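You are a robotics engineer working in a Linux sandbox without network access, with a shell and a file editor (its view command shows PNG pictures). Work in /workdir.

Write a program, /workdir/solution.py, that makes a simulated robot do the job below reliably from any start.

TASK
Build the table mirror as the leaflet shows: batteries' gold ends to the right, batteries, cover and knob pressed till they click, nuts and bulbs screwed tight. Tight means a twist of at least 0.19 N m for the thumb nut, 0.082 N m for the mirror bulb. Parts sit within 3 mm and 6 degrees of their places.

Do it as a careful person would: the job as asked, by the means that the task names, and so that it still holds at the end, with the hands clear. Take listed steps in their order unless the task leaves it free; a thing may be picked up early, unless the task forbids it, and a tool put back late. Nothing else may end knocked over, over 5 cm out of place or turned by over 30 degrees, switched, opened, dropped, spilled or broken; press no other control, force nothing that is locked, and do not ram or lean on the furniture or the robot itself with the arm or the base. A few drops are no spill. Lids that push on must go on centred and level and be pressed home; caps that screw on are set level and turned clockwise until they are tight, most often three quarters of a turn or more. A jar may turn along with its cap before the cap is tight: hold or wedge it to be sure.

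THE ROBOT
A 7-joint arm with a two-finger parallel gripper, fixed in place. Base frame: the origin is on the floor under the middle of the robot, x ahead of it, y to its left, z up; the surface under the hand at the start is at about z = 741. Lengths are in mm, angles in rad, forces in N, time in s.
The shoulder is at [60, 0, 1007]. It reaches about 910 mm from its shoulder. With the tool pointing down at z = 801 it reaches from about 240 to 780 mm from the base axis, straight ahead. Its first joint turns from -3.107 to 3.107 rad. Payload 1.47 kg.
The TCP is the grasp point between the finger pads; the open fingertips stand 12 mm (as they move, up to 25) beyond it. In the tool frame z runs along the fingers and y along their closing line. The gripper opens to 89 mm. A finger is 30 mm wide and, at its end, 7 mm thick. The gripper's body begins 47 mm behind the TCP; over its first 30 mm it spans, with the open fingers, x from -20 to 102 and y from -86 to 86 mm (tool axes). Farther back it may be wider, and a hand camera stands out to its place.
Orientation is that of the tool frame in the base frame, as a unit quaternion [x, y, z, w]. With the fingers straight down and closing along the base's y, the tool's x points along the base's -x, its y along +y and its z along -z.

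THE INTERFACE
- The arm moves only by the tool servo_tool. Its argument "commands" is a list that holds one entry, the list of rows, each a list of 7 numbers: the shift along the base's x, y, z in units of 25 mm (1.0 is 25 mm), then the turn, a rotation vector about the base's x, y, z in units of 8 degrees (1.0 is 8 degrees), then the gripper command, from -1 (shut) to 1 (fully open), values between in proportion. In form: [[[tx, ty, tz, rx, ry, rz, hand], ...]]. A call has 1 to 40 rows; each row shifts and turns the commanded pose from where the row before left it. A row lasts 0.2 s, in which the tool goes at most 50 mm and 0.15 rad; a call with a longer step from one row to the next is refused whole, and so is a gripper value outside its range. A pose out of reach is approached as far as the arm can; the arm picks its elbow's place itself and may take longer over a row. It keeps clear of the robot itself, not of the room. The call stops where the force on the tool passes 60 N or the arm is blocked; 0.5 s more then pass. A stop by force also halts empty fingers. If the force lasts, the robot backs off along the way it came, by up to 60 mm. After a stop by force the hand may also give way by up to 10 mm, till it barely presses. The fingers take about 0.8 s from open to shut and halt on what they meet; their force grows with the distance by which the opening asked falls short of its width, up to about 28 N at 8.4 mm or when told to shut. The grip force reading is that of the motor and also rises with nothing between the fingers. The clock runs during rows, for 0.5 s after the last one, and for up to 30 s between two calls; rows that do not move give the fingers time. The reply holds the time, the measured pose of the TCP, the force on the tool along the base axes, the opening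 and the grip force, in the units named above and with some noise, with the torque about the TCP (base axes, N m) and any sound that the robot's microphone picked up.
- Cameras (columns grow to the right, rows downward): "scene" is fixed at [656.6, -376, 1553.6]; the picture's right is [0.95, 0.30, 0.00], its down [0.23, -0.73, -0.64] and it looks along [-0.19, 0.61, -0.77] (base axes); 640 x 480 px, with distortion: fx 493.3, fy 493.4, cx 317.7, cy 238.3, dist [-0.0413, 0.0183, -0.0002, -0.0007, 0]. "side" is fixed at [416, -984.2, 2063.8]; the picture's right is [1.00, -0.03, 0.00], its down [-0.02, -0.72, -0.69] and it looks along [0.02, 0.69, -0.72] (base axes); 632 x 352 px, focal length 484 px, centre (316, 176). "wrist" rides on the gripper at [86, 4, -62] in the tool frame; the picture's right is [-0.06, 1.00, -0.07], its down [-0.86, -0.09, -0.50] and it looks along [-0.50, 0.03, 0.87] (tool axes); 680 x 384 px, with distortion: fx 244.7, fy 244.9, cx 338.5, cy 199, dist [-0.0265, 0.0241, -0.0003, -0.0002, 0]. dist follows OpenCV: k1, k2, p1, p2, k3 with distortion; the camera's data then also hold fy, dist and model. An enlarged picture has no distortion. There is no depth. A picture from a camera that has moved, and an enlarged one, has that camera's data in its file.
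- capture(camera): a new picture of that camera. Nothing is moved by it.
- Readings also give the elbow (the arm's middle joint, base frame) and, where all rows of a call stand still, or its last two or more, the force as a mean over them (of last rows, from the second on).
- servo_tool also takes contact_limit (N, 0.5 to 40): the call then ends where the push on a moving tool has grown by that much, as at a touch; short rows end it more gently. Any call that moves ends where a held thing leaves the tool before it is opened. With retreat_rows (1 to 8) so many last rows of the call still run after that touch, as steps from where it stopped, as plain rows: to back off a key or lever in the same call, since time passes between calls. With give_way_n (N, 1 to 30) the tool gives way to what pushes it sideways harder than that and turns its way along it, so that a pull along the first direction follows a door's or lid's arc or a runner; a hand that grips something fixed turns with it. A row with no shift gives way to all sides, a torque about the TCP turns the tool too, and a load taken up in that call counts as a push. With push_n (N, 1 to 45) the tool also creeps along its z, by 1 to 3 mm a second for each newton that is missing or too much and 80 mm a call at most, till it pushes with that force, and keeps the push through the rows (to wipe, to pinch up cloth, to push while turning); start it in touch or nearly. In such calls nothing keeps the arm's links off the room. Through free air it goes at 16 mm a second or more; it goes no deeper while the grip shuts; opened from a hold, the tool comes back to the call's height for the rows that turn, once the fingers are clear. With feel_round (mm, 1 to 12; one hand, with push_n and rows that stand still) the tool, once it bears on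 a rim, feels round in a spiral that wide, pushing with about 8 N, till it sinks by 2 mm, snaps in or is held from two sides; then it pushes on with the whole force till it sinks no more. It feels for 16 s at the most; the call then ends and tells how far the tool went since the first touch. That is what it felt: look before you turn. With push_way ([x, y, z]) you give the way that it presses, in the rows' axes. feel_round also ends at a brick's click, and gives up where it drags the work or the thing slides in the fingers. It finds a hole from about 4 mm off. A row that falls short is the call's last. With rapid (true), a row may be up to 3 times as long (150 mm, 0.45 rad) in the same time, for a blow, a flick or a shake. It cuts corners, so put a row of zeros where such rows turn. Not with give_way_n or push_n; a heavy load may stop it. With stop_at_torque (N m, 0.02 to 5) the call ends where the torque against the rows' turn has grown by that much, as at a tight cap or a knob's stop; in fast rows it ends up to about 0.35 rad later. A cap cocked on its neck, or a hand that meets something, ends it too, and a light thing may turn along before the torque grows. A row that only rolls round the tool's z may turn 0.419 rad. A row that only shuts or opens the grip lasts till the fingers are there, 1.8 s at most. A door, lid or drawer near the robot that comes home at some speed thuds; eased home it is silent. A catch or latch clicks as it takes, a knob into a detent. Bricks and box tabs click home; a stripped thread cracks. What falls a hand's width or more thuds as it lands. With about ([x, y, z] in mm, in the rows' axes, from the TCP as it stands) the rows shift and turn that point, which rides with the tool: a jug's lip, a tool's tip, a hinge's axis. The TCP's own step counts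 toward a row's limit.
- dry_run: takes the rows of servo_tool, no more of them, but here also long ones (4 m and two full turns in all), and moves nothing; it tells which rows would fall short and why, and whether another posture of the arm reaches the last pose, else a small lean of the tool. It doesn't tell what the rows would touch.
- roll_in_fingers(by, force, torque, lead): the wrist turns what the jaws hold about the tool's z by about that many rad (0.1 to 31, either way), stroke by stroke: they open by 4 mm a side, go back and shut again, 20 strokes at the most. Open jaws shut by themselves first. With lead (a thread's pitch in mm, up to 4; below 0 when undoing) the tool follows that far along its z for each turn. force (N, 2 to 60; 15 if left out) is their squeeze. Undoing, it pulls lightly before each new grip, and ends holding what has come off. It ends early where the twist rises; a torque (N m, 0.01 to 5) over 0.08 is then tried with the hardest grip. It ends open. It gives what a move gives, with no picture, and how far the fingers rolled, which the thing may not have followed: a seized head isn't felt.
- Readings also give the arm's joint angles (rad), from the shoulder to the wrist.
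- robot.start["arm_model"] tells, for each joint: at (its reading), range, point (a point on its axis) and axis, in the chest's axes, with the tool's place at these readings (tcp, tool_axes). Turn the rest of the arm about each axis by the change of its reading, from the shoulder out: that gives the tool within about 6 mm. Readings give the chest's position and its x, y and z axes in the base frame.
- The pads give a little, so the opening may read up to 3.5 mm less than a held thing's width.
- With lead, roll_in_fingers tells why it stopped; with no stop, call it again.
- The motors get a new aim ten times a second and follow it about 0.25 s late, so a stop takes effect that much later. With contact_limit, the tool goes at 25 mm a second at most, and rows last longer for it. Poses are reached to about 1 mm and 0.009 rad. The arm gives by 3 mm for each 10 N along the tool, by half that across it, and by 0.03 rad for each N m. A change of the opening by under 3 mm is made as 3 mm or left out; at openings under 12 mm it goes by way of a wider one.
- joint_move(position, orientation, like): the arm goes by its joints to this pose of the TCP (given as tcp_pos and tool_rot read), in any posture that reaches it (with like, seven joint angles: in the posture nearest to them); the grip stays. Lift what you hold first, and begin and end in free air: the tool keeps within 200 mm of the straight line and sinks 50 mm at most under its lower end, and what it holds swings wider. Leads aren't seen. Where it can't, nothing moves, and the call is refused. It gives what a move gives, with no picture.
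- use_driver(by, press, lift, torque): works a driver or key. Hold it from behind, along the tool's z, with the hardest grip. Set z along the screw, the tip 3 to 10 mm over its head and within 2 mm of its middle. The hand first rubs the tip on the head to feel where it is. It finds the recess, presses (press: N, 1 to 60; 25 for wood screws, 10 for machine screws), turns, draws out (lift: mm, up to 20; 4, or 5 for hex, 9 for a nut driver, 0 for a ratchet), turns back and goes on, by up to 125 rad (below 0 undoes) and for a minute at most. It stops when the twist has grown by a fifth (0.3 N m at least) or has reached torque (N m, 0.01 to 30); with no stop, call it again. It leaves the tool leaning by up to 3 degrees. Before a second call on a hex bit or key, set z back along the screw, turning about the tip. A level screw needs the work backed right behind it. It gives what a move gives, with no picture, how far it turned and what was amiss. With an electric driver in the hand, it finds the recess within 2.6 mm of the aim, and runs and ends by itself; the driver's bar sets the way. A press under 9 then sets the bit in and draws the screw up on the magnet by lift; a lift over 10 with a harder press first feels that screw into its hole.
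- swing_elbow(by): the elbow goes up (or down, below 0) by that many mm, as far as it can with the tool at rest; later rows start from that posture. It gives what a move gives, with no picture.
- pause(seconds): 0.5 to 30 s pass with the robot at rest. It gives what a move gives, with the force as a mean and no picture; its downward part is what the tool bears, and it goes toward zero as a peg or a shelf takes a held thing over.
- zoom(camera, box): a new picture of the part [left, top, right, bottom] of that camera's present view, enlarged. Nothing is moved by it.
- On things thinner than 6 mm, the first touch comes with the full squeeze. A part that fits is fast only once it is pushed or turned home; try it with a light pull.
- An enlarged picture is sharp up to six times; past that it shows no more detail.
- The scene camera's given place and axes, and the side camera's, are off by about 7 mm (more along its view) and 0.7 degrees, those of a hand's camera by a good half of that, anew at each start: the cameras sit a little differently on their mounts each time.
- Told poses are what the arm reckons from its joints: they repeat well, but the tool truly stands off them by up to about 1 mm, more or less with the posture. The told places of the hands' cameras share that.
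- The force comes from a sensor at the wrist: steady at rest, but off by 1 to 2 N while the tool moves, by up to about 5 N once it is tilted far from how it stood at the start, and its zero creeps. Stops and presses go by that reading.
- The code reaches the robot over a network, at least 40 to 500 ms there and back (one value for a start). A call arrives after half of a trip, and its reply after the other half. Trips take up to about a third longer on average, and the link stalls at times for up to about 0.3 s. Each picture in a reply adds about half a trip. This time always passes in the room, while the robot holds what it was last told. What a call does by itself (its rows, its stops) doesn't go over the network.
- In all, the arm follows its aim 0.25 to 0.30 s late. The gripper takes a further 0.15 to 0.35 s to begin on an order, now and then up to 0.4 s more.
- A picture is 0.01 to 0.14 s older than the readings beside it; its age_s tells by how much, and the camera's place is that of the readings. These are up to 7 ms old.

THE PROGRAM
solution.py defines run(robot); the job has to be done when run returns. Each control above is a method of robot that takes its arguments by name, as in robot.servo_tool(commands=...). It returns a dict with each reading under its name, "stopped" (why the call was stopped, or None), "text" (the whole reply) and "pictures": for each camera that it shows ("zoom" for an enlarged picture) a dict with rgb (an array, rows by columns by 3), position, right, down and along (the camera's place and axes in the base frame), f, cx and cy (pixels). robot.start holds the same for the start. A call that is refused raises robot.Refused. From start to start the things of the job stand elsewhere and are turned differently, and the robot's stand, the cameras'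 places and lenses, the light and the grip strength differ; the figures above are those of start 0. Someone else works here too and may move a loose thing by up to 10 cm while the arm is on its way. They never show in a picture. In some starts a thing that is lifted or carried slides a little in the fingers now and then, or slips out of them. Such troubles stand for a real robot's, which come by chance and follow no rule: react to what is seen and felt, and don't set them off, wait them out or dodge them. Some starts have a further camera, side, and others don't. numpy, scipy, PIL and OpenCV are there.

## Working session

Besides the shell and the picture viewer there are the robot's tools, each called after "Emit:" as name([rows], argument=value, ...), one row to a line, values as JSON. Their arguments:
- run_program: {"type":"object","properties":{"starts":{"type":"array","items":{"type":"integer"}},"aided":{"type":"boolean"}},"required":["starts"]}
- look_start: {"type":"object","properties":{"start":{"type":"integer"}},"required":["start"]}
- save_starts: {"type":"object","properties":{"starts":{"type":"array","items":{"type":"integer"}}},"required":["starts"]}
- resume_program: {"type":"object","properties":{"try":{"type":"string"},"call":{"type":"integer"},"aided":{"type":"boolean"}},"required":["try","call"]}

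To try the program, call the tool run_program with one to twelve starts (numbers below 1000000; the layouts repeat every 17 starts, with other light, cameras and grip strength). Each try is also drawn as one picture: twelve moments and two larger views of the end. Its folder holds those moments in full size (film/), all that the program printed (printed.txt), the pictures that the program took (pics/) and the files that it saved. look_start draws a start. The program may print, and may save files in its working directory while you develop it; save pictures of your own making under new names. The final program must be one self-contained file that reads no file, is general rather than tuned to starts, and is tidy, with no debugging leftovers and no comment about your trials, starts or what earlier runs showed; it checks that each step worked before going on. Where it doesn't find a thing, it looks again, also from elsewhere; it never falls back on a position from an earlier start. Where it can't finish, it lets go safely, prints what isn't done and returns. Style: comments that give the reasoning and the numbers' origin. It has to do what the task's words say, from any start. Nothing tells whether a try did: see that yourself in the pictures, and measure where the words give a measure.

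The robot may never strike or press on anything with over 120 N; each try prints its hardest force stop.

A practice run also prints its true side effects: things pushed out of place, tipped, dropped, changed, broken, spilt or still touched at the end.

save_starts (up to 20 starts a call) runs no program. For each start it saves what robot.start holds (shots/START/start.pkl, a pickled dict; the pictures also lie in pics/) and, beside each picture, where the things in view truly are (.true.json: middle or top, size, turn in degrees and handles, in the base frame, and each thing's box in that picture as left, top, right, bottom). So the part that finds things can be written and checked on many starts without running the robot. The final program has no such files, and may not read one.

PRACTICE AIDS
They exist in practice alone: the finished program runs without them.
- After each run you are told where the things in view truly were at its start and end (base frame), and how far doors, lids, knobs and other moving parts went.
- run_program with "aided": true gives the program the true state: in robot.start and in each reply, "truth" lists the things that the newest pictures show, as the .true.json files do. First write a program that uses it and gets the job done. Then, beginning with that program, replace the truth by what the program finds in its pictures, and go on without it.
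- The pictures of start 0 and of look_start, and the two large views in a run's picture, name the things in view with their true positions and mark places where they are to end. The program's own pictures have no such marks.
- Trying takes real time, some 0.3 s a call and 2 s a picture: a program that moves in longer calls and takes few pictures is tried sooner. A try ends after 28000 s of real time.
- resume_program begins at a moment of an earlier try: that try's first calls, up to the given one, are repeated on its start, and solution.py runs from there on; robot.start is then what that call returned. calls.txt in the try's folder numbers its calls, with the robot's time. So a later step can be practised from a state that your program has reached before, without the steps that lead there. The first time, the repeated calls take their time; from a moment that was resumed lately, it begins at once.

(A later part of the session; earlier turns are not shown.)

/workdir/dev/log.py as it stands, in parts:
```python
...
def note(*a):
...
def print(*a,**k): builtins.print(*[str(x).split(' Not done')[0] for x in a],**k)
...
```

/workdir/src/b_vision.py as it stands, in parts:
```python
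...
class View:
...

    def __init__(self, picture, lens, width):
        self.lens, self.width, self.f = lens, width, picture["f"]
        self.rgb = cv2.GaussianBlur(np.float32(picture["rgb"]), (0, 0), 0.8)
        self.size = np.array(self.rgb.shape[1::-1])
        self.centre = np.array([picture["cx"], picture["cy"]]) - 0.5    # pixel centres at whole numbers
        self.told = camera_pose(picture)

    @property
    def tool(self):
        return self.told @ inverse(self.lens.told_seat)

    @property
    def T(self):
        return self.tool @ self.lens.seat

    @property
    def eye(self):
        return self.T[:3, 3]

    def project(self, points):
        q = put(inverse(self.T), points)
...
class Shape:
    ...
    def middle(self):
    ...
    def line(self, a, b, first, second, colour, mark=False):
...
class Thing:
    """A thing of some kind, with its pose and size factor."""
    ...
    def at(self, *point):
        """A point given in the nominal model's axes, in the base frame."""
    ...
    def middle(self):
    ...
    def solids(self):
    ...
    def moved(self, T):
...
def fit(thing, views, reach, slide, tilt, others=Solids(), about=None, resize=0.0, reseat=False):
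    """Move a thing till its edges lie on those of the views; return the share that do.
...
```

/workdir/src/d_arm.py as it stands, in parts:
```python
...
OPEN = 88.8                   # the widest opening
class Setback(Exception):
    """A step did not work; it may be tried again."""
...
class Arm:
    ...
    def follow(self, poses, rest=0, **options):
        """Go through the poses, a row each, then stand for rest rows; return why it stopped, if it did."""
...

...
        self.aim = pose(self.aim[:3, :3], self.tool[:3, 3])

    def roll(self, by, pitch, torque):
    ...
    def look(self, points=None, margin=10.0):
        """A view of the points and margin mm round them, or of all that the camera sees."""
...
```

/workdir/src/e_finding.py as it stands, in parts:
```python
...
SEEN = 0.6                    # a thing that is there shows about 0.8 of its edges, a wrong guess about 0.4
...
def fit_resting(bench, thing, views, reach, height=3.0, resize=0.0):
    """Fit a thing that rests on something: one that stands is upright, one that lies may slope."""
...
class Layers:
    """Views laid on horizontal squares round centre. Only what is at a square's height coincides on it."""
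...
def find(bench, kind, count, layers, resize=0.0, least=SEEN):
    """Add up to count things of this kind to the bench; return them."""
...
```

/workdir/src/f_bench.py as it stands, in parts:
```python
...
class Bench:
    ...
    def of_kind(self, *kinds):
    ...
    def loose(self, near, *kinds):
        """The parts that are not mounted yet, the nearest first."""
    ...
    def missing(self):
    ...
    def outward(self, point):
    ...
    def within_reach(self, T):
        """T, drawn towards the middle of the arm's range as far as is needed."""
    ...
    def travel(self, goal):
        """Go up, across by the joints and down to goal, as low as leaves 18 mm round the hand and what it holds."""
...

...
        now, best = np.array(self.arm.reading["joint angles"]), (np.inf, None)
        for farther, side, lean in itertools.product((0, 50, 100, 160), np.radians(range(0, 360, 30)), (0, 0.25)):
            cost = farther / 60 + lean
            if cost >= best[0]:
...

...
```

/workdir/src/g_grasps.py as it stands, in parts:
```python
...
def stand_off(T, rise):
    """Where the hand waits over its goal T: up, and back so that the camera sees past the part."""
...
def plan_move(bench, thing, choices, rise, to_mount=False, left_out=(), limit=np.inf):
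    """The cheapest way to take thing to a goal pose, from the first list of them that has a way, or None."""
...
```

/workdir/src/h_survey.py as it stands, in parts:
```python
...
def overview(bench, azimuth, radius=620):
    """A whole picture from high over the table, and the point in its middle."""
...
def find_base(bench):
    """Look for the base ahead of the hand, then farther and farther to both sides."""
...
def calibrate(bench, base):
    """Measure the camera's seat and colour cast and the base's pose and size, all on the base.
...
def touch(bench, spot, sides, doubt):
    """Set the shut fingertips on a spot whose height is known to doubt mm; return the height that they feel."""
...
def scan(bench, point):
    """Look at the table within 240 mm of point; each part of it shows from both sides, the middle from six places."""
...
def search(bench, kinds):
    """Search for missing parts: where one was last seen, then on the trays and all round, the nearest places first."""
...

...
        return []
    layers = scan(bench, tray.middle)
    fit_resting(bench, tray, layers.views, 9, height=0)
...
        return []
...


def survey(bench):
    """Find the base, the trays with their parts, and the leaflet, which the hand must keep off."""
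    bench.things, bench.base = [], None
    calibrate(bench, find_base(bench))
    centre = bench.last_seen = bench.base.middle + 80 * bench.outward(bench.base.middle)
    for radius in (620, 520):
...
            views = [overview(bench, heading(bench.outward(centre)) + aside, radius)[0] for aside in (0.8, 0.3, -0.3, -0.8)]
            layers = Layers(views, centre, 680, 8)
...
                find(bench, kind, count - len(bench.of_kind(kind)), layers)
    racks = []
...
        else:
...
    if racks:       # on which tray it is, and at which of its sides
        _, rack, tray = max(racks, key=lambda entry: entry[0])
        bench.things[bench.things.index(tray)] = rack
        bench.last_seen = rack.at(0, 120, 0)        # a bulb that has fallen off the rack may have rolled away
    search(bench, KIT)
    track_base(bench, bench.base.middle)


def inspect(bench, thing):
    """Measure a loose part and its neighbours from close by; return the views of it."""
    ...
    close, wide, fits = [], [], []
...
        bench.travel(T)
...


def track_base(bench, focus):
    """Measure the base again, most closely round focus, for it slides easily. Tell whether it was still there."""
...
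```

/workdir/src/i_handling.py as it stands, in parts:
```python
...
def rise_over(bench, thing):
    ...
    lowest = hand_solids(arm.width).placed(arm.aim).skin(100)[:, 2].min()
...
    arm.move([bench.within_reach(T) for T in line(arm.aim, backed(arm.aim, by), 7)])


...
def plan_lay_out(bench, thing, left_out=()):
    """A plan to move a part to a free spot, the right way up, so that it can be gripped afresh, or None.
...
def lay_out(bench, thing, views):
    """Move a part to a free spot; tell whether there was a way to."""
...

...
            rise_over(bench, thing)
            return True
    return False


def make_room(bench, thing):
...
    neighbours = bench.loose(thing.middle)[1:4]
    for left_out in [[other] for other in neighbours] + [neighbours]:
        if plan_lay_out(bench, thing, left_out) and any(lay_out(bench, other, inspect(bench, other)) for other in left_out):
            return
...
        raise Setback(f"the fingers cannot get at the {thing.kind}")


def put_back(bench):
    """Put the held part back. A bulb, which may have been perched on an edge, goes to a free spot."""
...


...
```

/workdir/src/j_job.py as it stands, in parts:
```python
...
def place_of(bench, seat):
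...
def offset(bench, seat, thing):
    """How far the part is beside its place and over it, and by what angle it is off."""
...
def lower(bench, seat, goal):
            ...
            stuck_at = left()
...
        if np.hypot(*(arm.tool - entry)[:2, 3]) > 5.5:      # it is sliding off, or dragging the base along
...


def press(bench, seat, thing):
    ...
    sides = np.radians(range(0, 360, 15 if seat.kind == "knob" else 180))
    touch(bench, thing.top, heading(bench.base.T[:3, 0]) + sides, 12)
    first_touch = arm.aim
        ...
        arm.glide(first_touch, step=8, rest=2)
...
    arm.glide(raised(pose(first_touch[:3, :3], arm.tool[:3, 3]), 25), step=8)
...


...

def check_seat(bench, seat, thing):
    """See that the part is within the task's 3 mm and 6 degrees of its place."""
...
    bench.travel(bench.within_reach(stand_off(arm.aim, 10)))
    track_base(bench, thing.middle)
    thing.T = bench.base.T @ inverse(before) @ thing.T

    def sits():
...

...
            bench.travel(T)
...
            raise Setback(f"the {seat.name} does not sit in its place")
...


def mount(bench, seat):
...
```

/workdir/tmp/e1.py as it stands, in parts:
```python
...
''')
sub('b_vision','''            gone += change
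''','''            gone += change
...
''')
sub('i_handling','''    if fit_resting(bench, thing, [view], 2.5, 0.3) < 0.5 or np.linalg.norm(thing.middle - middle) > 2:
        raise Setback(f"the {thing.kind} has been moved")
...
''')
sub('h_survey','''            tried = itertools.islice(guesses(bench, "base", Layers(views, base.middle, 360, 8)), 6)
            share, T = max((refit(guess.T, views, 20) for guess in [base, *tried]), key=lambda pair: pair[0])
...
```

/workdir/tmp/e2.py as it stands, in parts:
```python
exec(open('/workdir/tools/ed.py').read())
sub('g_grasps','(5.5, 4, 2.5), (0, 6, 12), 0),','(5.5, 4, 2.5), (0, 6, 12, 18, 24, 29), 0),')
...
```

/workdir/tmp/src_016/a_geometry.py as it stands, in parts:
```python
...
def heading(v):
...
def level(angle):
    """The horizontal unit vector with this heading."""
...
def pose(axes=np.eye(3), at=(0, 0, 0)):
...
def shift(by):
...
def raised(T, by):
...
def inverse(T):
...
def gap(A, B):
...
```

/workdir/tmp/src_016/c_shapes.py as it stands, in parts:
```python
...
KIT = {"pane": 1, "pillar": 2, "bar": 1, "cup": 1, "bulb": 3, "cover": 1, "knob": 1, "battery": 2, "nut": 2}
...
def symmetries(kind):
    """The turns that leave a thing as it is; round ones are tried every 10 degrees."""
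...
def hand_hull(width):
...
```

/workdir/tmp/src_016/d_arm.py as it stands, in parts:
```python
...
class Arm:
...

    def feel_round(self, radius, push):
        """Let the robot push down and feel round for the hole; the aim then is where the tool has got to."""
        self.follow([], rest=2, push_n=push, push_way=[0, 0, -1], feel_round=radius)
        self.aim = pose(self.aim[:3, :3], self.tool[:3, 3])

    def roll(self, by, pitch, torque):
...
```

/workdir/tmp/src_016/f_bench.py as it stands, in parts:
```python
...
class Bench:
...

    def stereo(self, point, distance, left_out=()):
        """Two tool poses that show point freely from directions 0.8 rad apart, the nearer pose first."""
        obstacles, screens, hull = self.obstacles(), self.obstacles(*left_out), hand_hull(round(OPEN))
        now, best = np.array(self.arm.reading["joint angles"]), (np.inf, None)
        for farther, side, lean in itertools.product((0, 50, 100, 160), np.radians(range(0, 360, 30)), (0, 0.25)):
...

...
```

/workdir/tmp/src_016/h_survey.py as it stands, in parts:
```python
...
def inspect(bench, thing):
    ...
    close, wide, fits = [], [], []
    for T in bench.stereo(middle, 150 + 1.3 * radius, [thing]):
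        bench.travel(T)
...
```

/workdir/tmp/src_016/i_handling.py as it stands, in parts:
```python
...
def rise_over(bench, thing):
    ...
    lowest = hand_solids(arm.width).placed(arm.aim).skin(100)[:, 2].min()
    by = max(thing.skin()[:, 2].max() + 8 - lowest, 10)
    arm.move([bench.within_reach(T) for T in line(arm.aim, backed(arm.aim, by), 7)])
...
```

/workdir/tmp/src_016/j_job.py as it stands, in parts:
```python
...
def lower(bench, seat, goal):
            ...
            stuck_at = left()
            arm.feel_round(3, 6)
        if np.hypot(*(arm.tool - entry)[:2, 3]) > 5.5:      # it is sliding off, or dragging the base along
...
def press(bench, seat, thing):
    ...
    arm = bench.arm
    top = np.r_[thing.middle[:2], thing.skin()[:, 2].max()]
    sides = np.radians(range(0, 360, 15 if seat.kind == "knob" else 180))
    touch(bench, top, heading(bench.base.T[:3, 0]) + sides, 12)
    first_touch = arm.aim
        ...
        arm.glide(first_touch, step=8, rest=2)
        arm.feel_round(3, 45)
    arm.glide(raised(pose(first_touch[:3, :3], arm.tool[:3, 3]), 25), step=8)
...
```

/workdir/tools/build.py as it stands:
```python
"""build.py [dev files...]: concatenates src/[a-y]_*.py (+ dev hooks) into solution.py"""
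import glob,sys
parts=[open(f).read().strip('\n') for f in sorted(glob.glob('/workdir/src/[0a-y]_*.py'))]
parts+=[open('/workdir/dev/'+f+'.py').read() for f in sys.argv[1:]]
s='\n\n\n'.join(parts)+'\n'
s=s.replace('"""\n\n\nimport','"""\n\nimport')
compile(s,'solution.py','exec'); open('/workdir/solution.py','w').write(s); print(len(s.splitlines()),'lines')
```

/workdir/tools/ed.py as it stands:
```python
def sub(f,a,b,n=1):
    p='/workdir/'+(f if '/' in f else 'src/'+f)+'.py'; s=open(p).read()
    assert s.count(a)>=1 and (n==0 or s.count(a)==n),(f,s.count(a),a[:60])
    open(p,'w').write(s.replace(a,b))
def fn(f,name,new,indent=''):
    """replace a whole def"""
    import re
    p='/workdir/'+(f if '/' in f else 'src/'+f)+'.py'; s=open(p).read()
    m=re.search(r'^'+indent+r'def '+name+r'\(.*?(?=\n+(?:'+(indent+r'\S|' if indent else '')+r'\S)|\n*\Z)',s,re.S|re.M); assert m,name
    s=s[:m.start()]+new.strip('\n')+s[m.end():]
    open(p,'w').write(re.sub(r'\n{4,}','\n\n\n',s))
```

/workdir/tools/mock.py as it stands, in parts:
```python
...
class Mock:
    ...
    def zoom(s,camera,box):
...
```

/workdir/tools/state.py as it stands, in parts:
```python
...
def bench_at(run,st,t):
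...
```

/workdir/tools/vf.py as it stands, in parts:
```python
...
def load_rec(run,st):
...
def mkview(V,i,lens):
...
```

View /workdir/tmp/a.png

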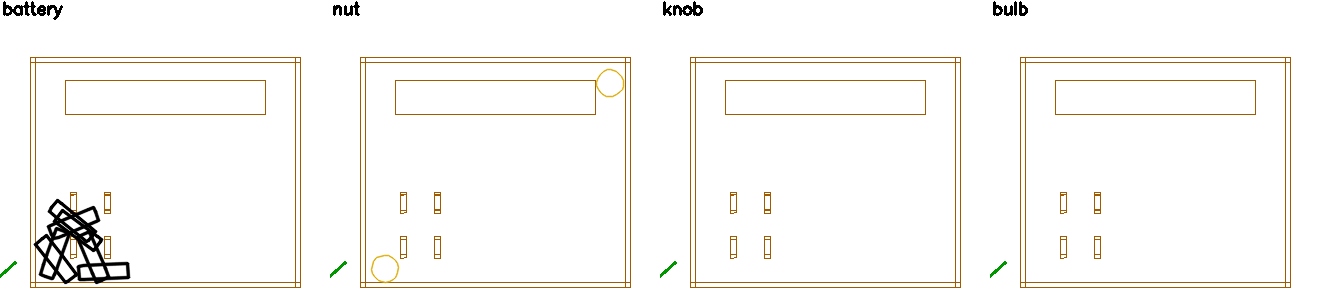

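```bash
cd /workdir && cat dev/twist.py | cut -c1-250; cat > tmp/e3.py <<'E'
exec(open('/workdir/tools/ed.py').read())
sub('d_arm','''    def feel_round(self, radius, push):
        """Let the robot push down and feel round for the hole; the aim then is where the tool has got to."""
        self.follow([], rest=2, push_n=push, push_way=[0, 0, -1], feel_round=radius)
        self.aim = pose(self.aim[:3, :3], self.tool[:3, 3])
''','''    def bear_down(self, push, poses=(), **options):
        """Let the robot keep up a downward push; the aim then is where the tool has got to."""
        self.follow(poses, rest=2, push_n=push, push_way=[0, 0, -1], **options)
        self.aim = pose(self.aim[:3, :3], self.tool[:3, 3])
''')
sub('j_job','arm.feel_round(3, 6)','arm.bear_down(6, feel_round=3)')
sub('j_job','arm.feel_round(3, 45)','arm.bear_down(45, feel_round=3)')
sub('b_vision','''    @property
    def lying(self):''','''    @property
    def top(self):
        return np.r_[self.middle[:2], self.skin()[:, 2].max()]

    @property
    def lying(self):''')
sub('j_job','''    top = np.r_[thing.middle[:2], thing.skin()[:, 2].max()]
''','')
sub('j_job','touch(bench, top, heading','touch(bench, thing.top, heading')
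sub('i_handling','by = max(thing.skin()[:, 2].max() + 8 - lowest, 10)','by = max(thing.top[2] + 8 - lowest, 10)')
sub('i_handling','''def put_back(bench):''','''def draw_out(bench, thing):
    """Set the fingertips on a part that is wedged in and draw it to where it can be gripped; tell whether there was a way to."""
    arm, obstacles, skin = bench.arm, bench.obstacles(thing), thing.skin() + Z
    sides = heading(thing.T[:3, 2]) + np.radians(range(0, 360, 15))
    for by in (far * level(side) for far in (20, 35, 50) for side in sides):
        there = thing.moved(shift(by) @ thing.T)
        if (all(obstacles.distance(skin + step).min() > -1 for step in np.linspace(0 * by, by, 12))
                and plan_move(bench, there, [[raised(there.T, 60)]], 10, left_out=[thing], limit=3)):
            touch(bench, thing.top, sides, 6)
            arm.bear_down(4, line(arm.aim, shift(by) @ arm.aim, 2))
            thing.T = there.T
            rise_over(bench, thing)
            return True
    return False


def make_room(bench, thing):
    """Lay out a neighbour that keeps the fingers off the thing, or else draw the thing out."""
    neighbours = bench.loose(thing.middle)[1:4]
    for left_out in [[other] for other in neighbours] + [neighbours]:
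        if plan_lay_out(bench, thing, left_out) and any(lay_out(bench, other, inspect(bench, other)) for other in left_out):
            return
    if not draw_out(bench, thing):
        raise Setback(f"the fingers cannot get at the {thing.kind}")


def put_back(bench):''')
fn('j_job','make_room','')
fn('j_job','check_seat','''
def check_seat(bench, seat, thing):
    """See that the part is within the task's 3 mm and 6 degrees of its place."""
    arm, before, views = bench.arm, bench.base.T, []
    bench.travel(bench.within_reach(stand_off(arm.aim, 10)))
    track_base(bench, thing.middle)
    thing.T = bench.base.T @ inverse(before) @ thing.T

    def sits():
        seen = thing.moved(thing.T)
        share = fit(seen, views, 4, (0.7, 0.7, 2), (0.03, 0.03, 0.1), bench.obstacles(thing), shift(thing.middle))
        beside, over, angle = offset(bench, seat, seen)
        return share > SEEN and np.hypot(beside, over) < 3 and angle < np.radians(6)

    views.append(arm.look(thing.skin(), 10))
    if not sits():      # one view tells little along its own line of sight
        for T in bench.stereo(thing):
            bench.travel(T)
            views.append(arm.look(thing.skin(), 10))
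        if not sits():
            raise Setback(f"the {seat.name} does not sit in its place")
    thing.T = pose(thing.T[:3, :3], place_of(bench, seat)[:3, 3])
''')
sub('f_bench','''    def stereo(self, point, distance, left_out=()):
        """Two tool poses that show point freely from directions 0.8 rad apart, the nearer pose first."""
        obstacles, screens, hull = self.obstacles(), self.obstacles(*left_out), hand_hull(round(OPEN))
''','''    def stereo(self, thing):
        """Two tool poses that show the thing freely from directions 0.8 rad apart, the nearer pose first."""
        obstacles, screens, hull = self.obstacles(), self.obstacles(thing), hand_hull(round(OPEN))
        point, distance = thing.middle, 150 + 1.3 * thing.shape.radius
''')
sub('h_survey','bench.stereo(middle, 150 + 1.3 * radius, [thing])','bench.stereo(thing)')
fn('h_survey','survey','''
def survey(bench):
    """Find the base, the trays with their parts, and the leaflet, which the hand must keep off."""
    bench.things, bench.base = [], None
    calibrate(bench, find_base(bench))
    centre = bench.last_seen = bench.base.middle + 80 * bench.outward(bench.base.middle)
    for radius in (620, 520):
        if len(bench.of_kind("tray")) < 2 or not bench.of_kind("leaflet"):
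            views = [overview(bench, heading(bench.outward(centre)) + aside, radius)[0] for aside in (0.8, 0.3, -0.3, -0.8)]
            layers = Layers(views, centre, 680, 8)
            for kind, count in (("tray", 3), ("leaflet", 1)):       # from afar, other wood may pass for a tray
                find(bench, kind, count - len(bench.of_kind(kind)), layers)
    racks = []
    for tray in sorted(bench.of_kind("tray"), key=lambda tray: gap(tray.T, bench.base.T)):
        if ways := survey_tray(bench, tray):
            racks += ways
        else:
            bench.things.remove(tray)
    if racks:       # on which tray it is, and at which of its sides
        _, rack, tray = max(racks, key=lambda entry: entry[0])
        bench.things[bench.things.index(tray)] = rack
        bench.last_seen = rack.at(0, 120, 0)        # a bulb that has fallen off the rack may have rolled away
    search(bench, KIT)
    track_base(bench, bench.base.middle)
''')
sub('h_survey','def survey(bench):','''def survey_tray(bench, tray):
    """Find the parts on a tray. If it has some, return how well it fits as the one with the rack, either way round."""
    if not bench.missing():
        return []
    layers = scan(bench, tray.middle)
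    fit_resting(bench, tray, layers.views, 9, height=0)
    parts = [part for kind, count in bench.missing().items() for part in find(bench, kind, count, layers)]
    if not any(tray.solids().distance(part.skin()).min() < 15 for part in parts):
        return []
    racks = [Thing("rack", T, tray.scale) for T in tray.T @ symmetries("tray")]
    return [(fit(rack, layers.views, 4, (2, 2, 0), (0, 0, 0.01), bench.obstacles(tray)), rack, tray) for rack in racks]


def survey(bench):''')
E
python3 tmp/e3.py; python3 tools/build.py log goon; grep -n "t 121.1\|t 166.8" runs/016_start35/log.txt | head -3; awk '$0 ~ / 12[0-9]\.[0-9]/' runs/016_start35/calls.txt | head; head -3 runs/016_start35/calls.txt
```

```text
_screw=screw
def screw(B,seat,thing):
    _screw(B,seat,thing)
    if not seat.name.startswith('left'): return
    arm=B.arm; straddle(B,thing); arm.jaws(0)
    def yaw():
        r=arm.robot.zoom(camera='wrist',box=[0,0,680,384])
        t=min((t for t in r['truth'] if t['name'].endswith(seat.kind)),key=lambda t:np.linalg.norm(t['centre']-thing.middle)); b=[t['yaw'] for t in r['truth'] if t['name'].endswith('base')]
        return np.array([t['yaw'],b[0] if b else 0,np.degrees(heading(arm.tool[:3,0]))])
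    y0=yaw(); arm.heard=''
    for k in range(16):
        arm.follow([arm.aim@turn((0.015 if k<6 else 0.04 if k<12 else 0.1)*Z)],rest=1); M=[]
        for _ in range(8): arm.follow([]); M.append(arm.reading['ft_torque'][2])
        note('TWIST',seat.kind,np.degrees(wrap(np.radians(y0-yaw()))).round(1),'%.3f %.2f %.2f'%(np.mean(M),min(M),max(M)),'crack' in arm.heard)
    arm.jaws(arm.width+10); rise_over(B,thing)
2050 lines
148: > find pane   t 121.1
156: > find pillar   t 121.1
170: > find bar   t 121.1
81 121.1 s joint_move
82 121.6 s zoom
83 122.5 s zoom
1 0.2 s capture
2 1.5 s servo_tool
3 5.3 s joint_move
```

```bash
cd /workdir && cat > tools/res.py <<'E'
"""res.py run start t [last seat index] : writes dev/resume.py, prints the call number"""
exec(open('/workdir/tools/vf.py').read().split("if __name__")[0])
import base64
run,st,t=sys.argv[1],int(sys.argv[2]),float(sys.argv[3]); a,b=map(int,sys.argv[4:6])
V,F,O=load_rec(run,st); _,t,S=[o for o in O if o[0]=='state' and o[1]<=t+0.99][-1]
open('/workdir/dev/resume.py','w').write(f'''import base64
_S=pickle.loads(base64.b64decode({base64.b64encode(pickle.dumps(S))!r}))
SEATS=SEATS[{a}:{b}]
def prepare(B):
    S=_S
    for k,T,s,m in S['things']:
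        B.things.append(Thing(k,T,s))
        if m: B.mounted.append(B.things[-1])
    B.base=B.of_kind('base')[0]; B.table=S['table']; B.lens.seat,B.lens.told_seat,B.lens.balance=S['seat'],S['told'],S['balance']; B.arm.aim=S['aim']; B.arm.opening=S['opening']; B.last_seen=B.base.middle
''')
print([l for l in open(f'/workdir/runs/{run}_start{st}/calls.txt') if float(l.split()[1])<=t+0.01][-1])
E
tail -5 tools/vf.py | cut -c1-150; python3 tools/res.py 016 35 121 0 2; cat > dev/drag.py <<'E'
_fetch=fetch
_done=[]
def fetch(B,seat):
    if not _done:
        _done.append(1)
        for th in B.loose(B.base.middle,'battery')+B.loose(B.base.middle,'nut')[:1]:
            inspect(B,th); m=th.middle; r=draw_out(B,th); note('DRAG',th.kind,r,m,th.middle-m)
            z=B.arm.robot.zoom(camera='wrist',box=[0,0,680,384]); note('DRAG truth',[np.array(t['centre'])-m for t in z['truth'] if t['name'].endswith(th.kind)],[t['centre'] for t in z['truth'] if 'tray' in t['name']])
    return _fetch(B,seat)
E
python3 tools/build.py log goon resume drag
```

```text
        if a[0]=='v': new=[cv2.imdecode(V[int(a[1:])][0]['rgb'],1)]
        else:
            n,*k=a[1:].split('.'); t,vs,o=mkfit(V,F[int(n)]); new=[draw(v,[t],o) for v in ([vs[int(x)] for x in k] or vs)]
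        for im in new: cv2.putText(im,a,(5,20),0,0.7,(0,255,255),2); ims.append(im)
    mont(ims,'/workdir/tmp/a.png',int(sys.argv[3]),float(sys.argv[4]))
81 121.1 s joint_move

2074 lines
```

Emit:
resume_program(try="016_start35", call=81, aided=true)

```text
start 35: the program ran to its end; ended at 370 s after 168 calls; force stops 0; side effects: none; picture: runs/018_start35/film.png
truly, at the start (base frame, mm): table mirror base middle [447.0, 401.0, 845.0], turned -40.0 degrees; grooved pillar middle [89.0, 646.0, 817.0], turned -54.0 degrees; grooved pillar middle [236.0, 575.0, 817.0], turned -57.0 degrees; mirror pane middle [206.0, 666.0, 814.0], turned 143.0 degrees; light bar middle [104.0, 549.0, 771.0], turned 133.0 degrees; brush cup middle [741.0, 73.0, 777.0], turned -11.0 degrees; battery middle [619.0, 307.0, 755.0], turned -126.0 degrees; battery middle [578.0, 162.0, 755.0], turned -96.0 degrees; battery cover middle [645.0, 146.0, 755.0], turned -87.0 degrees; thumb nut middle [751.0, 207.0, 755.0], turned -66.0 degrees; thumb nut middle [690.0, 220.0, 755.0], turned -180.0 degrees; mirror bulb middle [659.0, 303.0, 784.0], turned 90.0 degrees; mirror bulb middle [730.0, 262.0, 784.0], turned -144.0 degrees; mirror bulb middle [811.0, 163.0, 762.0], turned -59.0 degrees; dimmer knob middle [617.0, 234.0, 756.0], turned -47.0 degrees
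truly, at the end (base frame, mm): table mirror base middle [447.0, 401.0, 845.0], turned -40.0 degrees; grooved pillar middle [89.0, 646.0, 817.0], turned -54.0 degrees; grooved pillar middle [236.0, 575.0, 817.0], turned -57.0 degrees; mirror pane middle [206.0, 666.0, 814.0], turned 143.0 degrees; light bar middle [104.0, 549.0, 771.0], turned 133.0 degrees; brush cup middle [741.0, 73.0, 777.0], turned -11.0 degrees; battery middle [439.0, 391.0, 762.0], turned -39.0 degrees; battery middle [419.0, 368.0, 762.0], turned -41.0 degrees; battery cover middle [645.0, 146.0, 755.0], turned -87.0 degrees; thumb nut middle [751.0, 207.0, 755.0], turned -66.0 degrees; thumb nut middle [710.0, 221.0, 755.0], turned -180.0 degrees; mirror bulb middle [660.0, 303.0, 784.0], turned 90.0 degrees; mirror bulb middle [730.0, 262.0, 784.0], turned -144.0 degrees; mirror bulb middle [811.0, 163.0, 762.0], turned -59.0 degrees; dimmer knob middle [617.0, 234.0, 756.0], turned -47.0 degrees
The table mirror is built.
```

```bash
cd /workdir; python3 tools/lg.py 018 35 . -n -q | grep -E 'DRAG|SETB|< plan|heard|< lower|< offset' | cut -c1-190
```

```text
DRAG battery False [619.8 307 753.3] [0 0 0]
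DRAG truth [array([-0.8 0 1.7]), array([-41.8 -145 1.7])] [[689 192 752]]
DRAG battery False [577.4 161.5 753.7] [0 0 0]
DRAG truth [array([ 41.6 145.5 1.3]), array([0.6 0.5 1.3])] [[689 192 752]]
 < plan_move ('cost 0.20 g0.17 w29 open 41 part 35 tilt 0 0', array([5 0 2.9])) cpu 0.6
DRAG nut True [689.7 220.4 755.8] [20 0 0]
DRAG truth [array([ 61.3 -13.4 -0.8]), array([20.3 0.6 -0.8])] [[689 192 752]]
 < offset [198.7 -7.5 85.6] cpu 0.0
 < plan_move None cpu 0.1
 < plan_move ('cost 3.83 g2.50 w15 open 19 part 21 tilt 11 10', array([1.7 0 24.1])) cpu 4.1
 < offset [165.6 -14.8 169.4] cpu 0.0
 < plan_move ('cost 0.99 g0.50 w15 open 27 part 19 tilt 0 0', array([-2.5 0 0])) cpu 0.1
 < lower (True, array([-0.1 -11.6 28.8])) cpu 0.0
 . 270.2 servo 3 [439.5 391.6 794] err [0.7 0.4 2.5] F [-0.1 0.1 3.5] w 0.0 21.8 heard: snap
 < offset [1 1.7 0.8] cpu 0.0
 < offset [259.1 -6.7 55.4] cpu 0.0
 < plan_move None cpu 0.1
 < plan_move ('cost 1.75 g1.05 w53 open 60 part 59 tilt 20 0', array([2 0 0])) cpu 2.5
 < offset [156.6 -12.3 79.2] cpu 0.0
 < plan_move ('cost 0.80 g0.25 w15 open 27 part 19 tilt 2 0', array([4 0 0])) cpu 0.1
 < lower (True, array([0.1 -40.2 28.1])) cpu 0.0
 . 362.2 servo 3 [419.5 367.5 793.9] err [0.7 0.3 2.8] F [0.3 0.2 2.9] w 0.0 22.0 heard: snap
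 < offset [0.2 0.9 4.1] cpu 0.0
```

```bash
cd /workdir && cat > tmp/e4.py <<'E'
exec(open('/workdir/tools/ed.py').read())
sub('i_handling','''bench.obstacles(thing), thing.skin() + Z
''','''bench.obstacles(thing), thing.skin() + 3 * Z
    tight = min(obstacles.distance(skin).min(), 0) - 1      # it may rub along what it touches now
''')
sub('i_handling','.min() > -1 for step','.min() > tight for step')
E
python3 tmp/e4.py; python3 tools/build.py log goon; cat > tmp/m1.py <<'E'
exec(open('/workdir/tools/state.py').read())
import resource
B,V,F,O=bench_at('016',35,121); del F,O
views=[mkview(V,i,B.lens) for i in range(29,53)]; del V
T=B.of_kind('rack','tray'); B.things=[t for t in B.things if t.kind not in KIT]
m=lambda: resource.getrusage(0).ru_maxrss//1024
print(m())
for vs in (views[:12],views[12:]):
    c=min(T,key=lambda t:np.linalg.norm(t.middle-vs[3].eye)).middle; L=Layers(vs,np.r_[c[:2],B.table+30],240,2); t0=time.time()
    for kind,count in B.missing().items(): find(B,kind,count,L)
    print(m(),B.missing(),time.time()-t0); del L
E
python3 tmp/m1.py; timeout 280 python3 tools/mock.py 15 2>&1 | tail -3
```

```text
2051 lines
195
313 {'pane': 1, 'pillar': 2, 'bar': 1} 23.507559061050415
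313 {} 18.269627809524536
The table mirror is built.
15 sim 1089 calls 473 cpu 56 lay {'battery': 2, 'nut': 1, 'bulb': 4} {}
```

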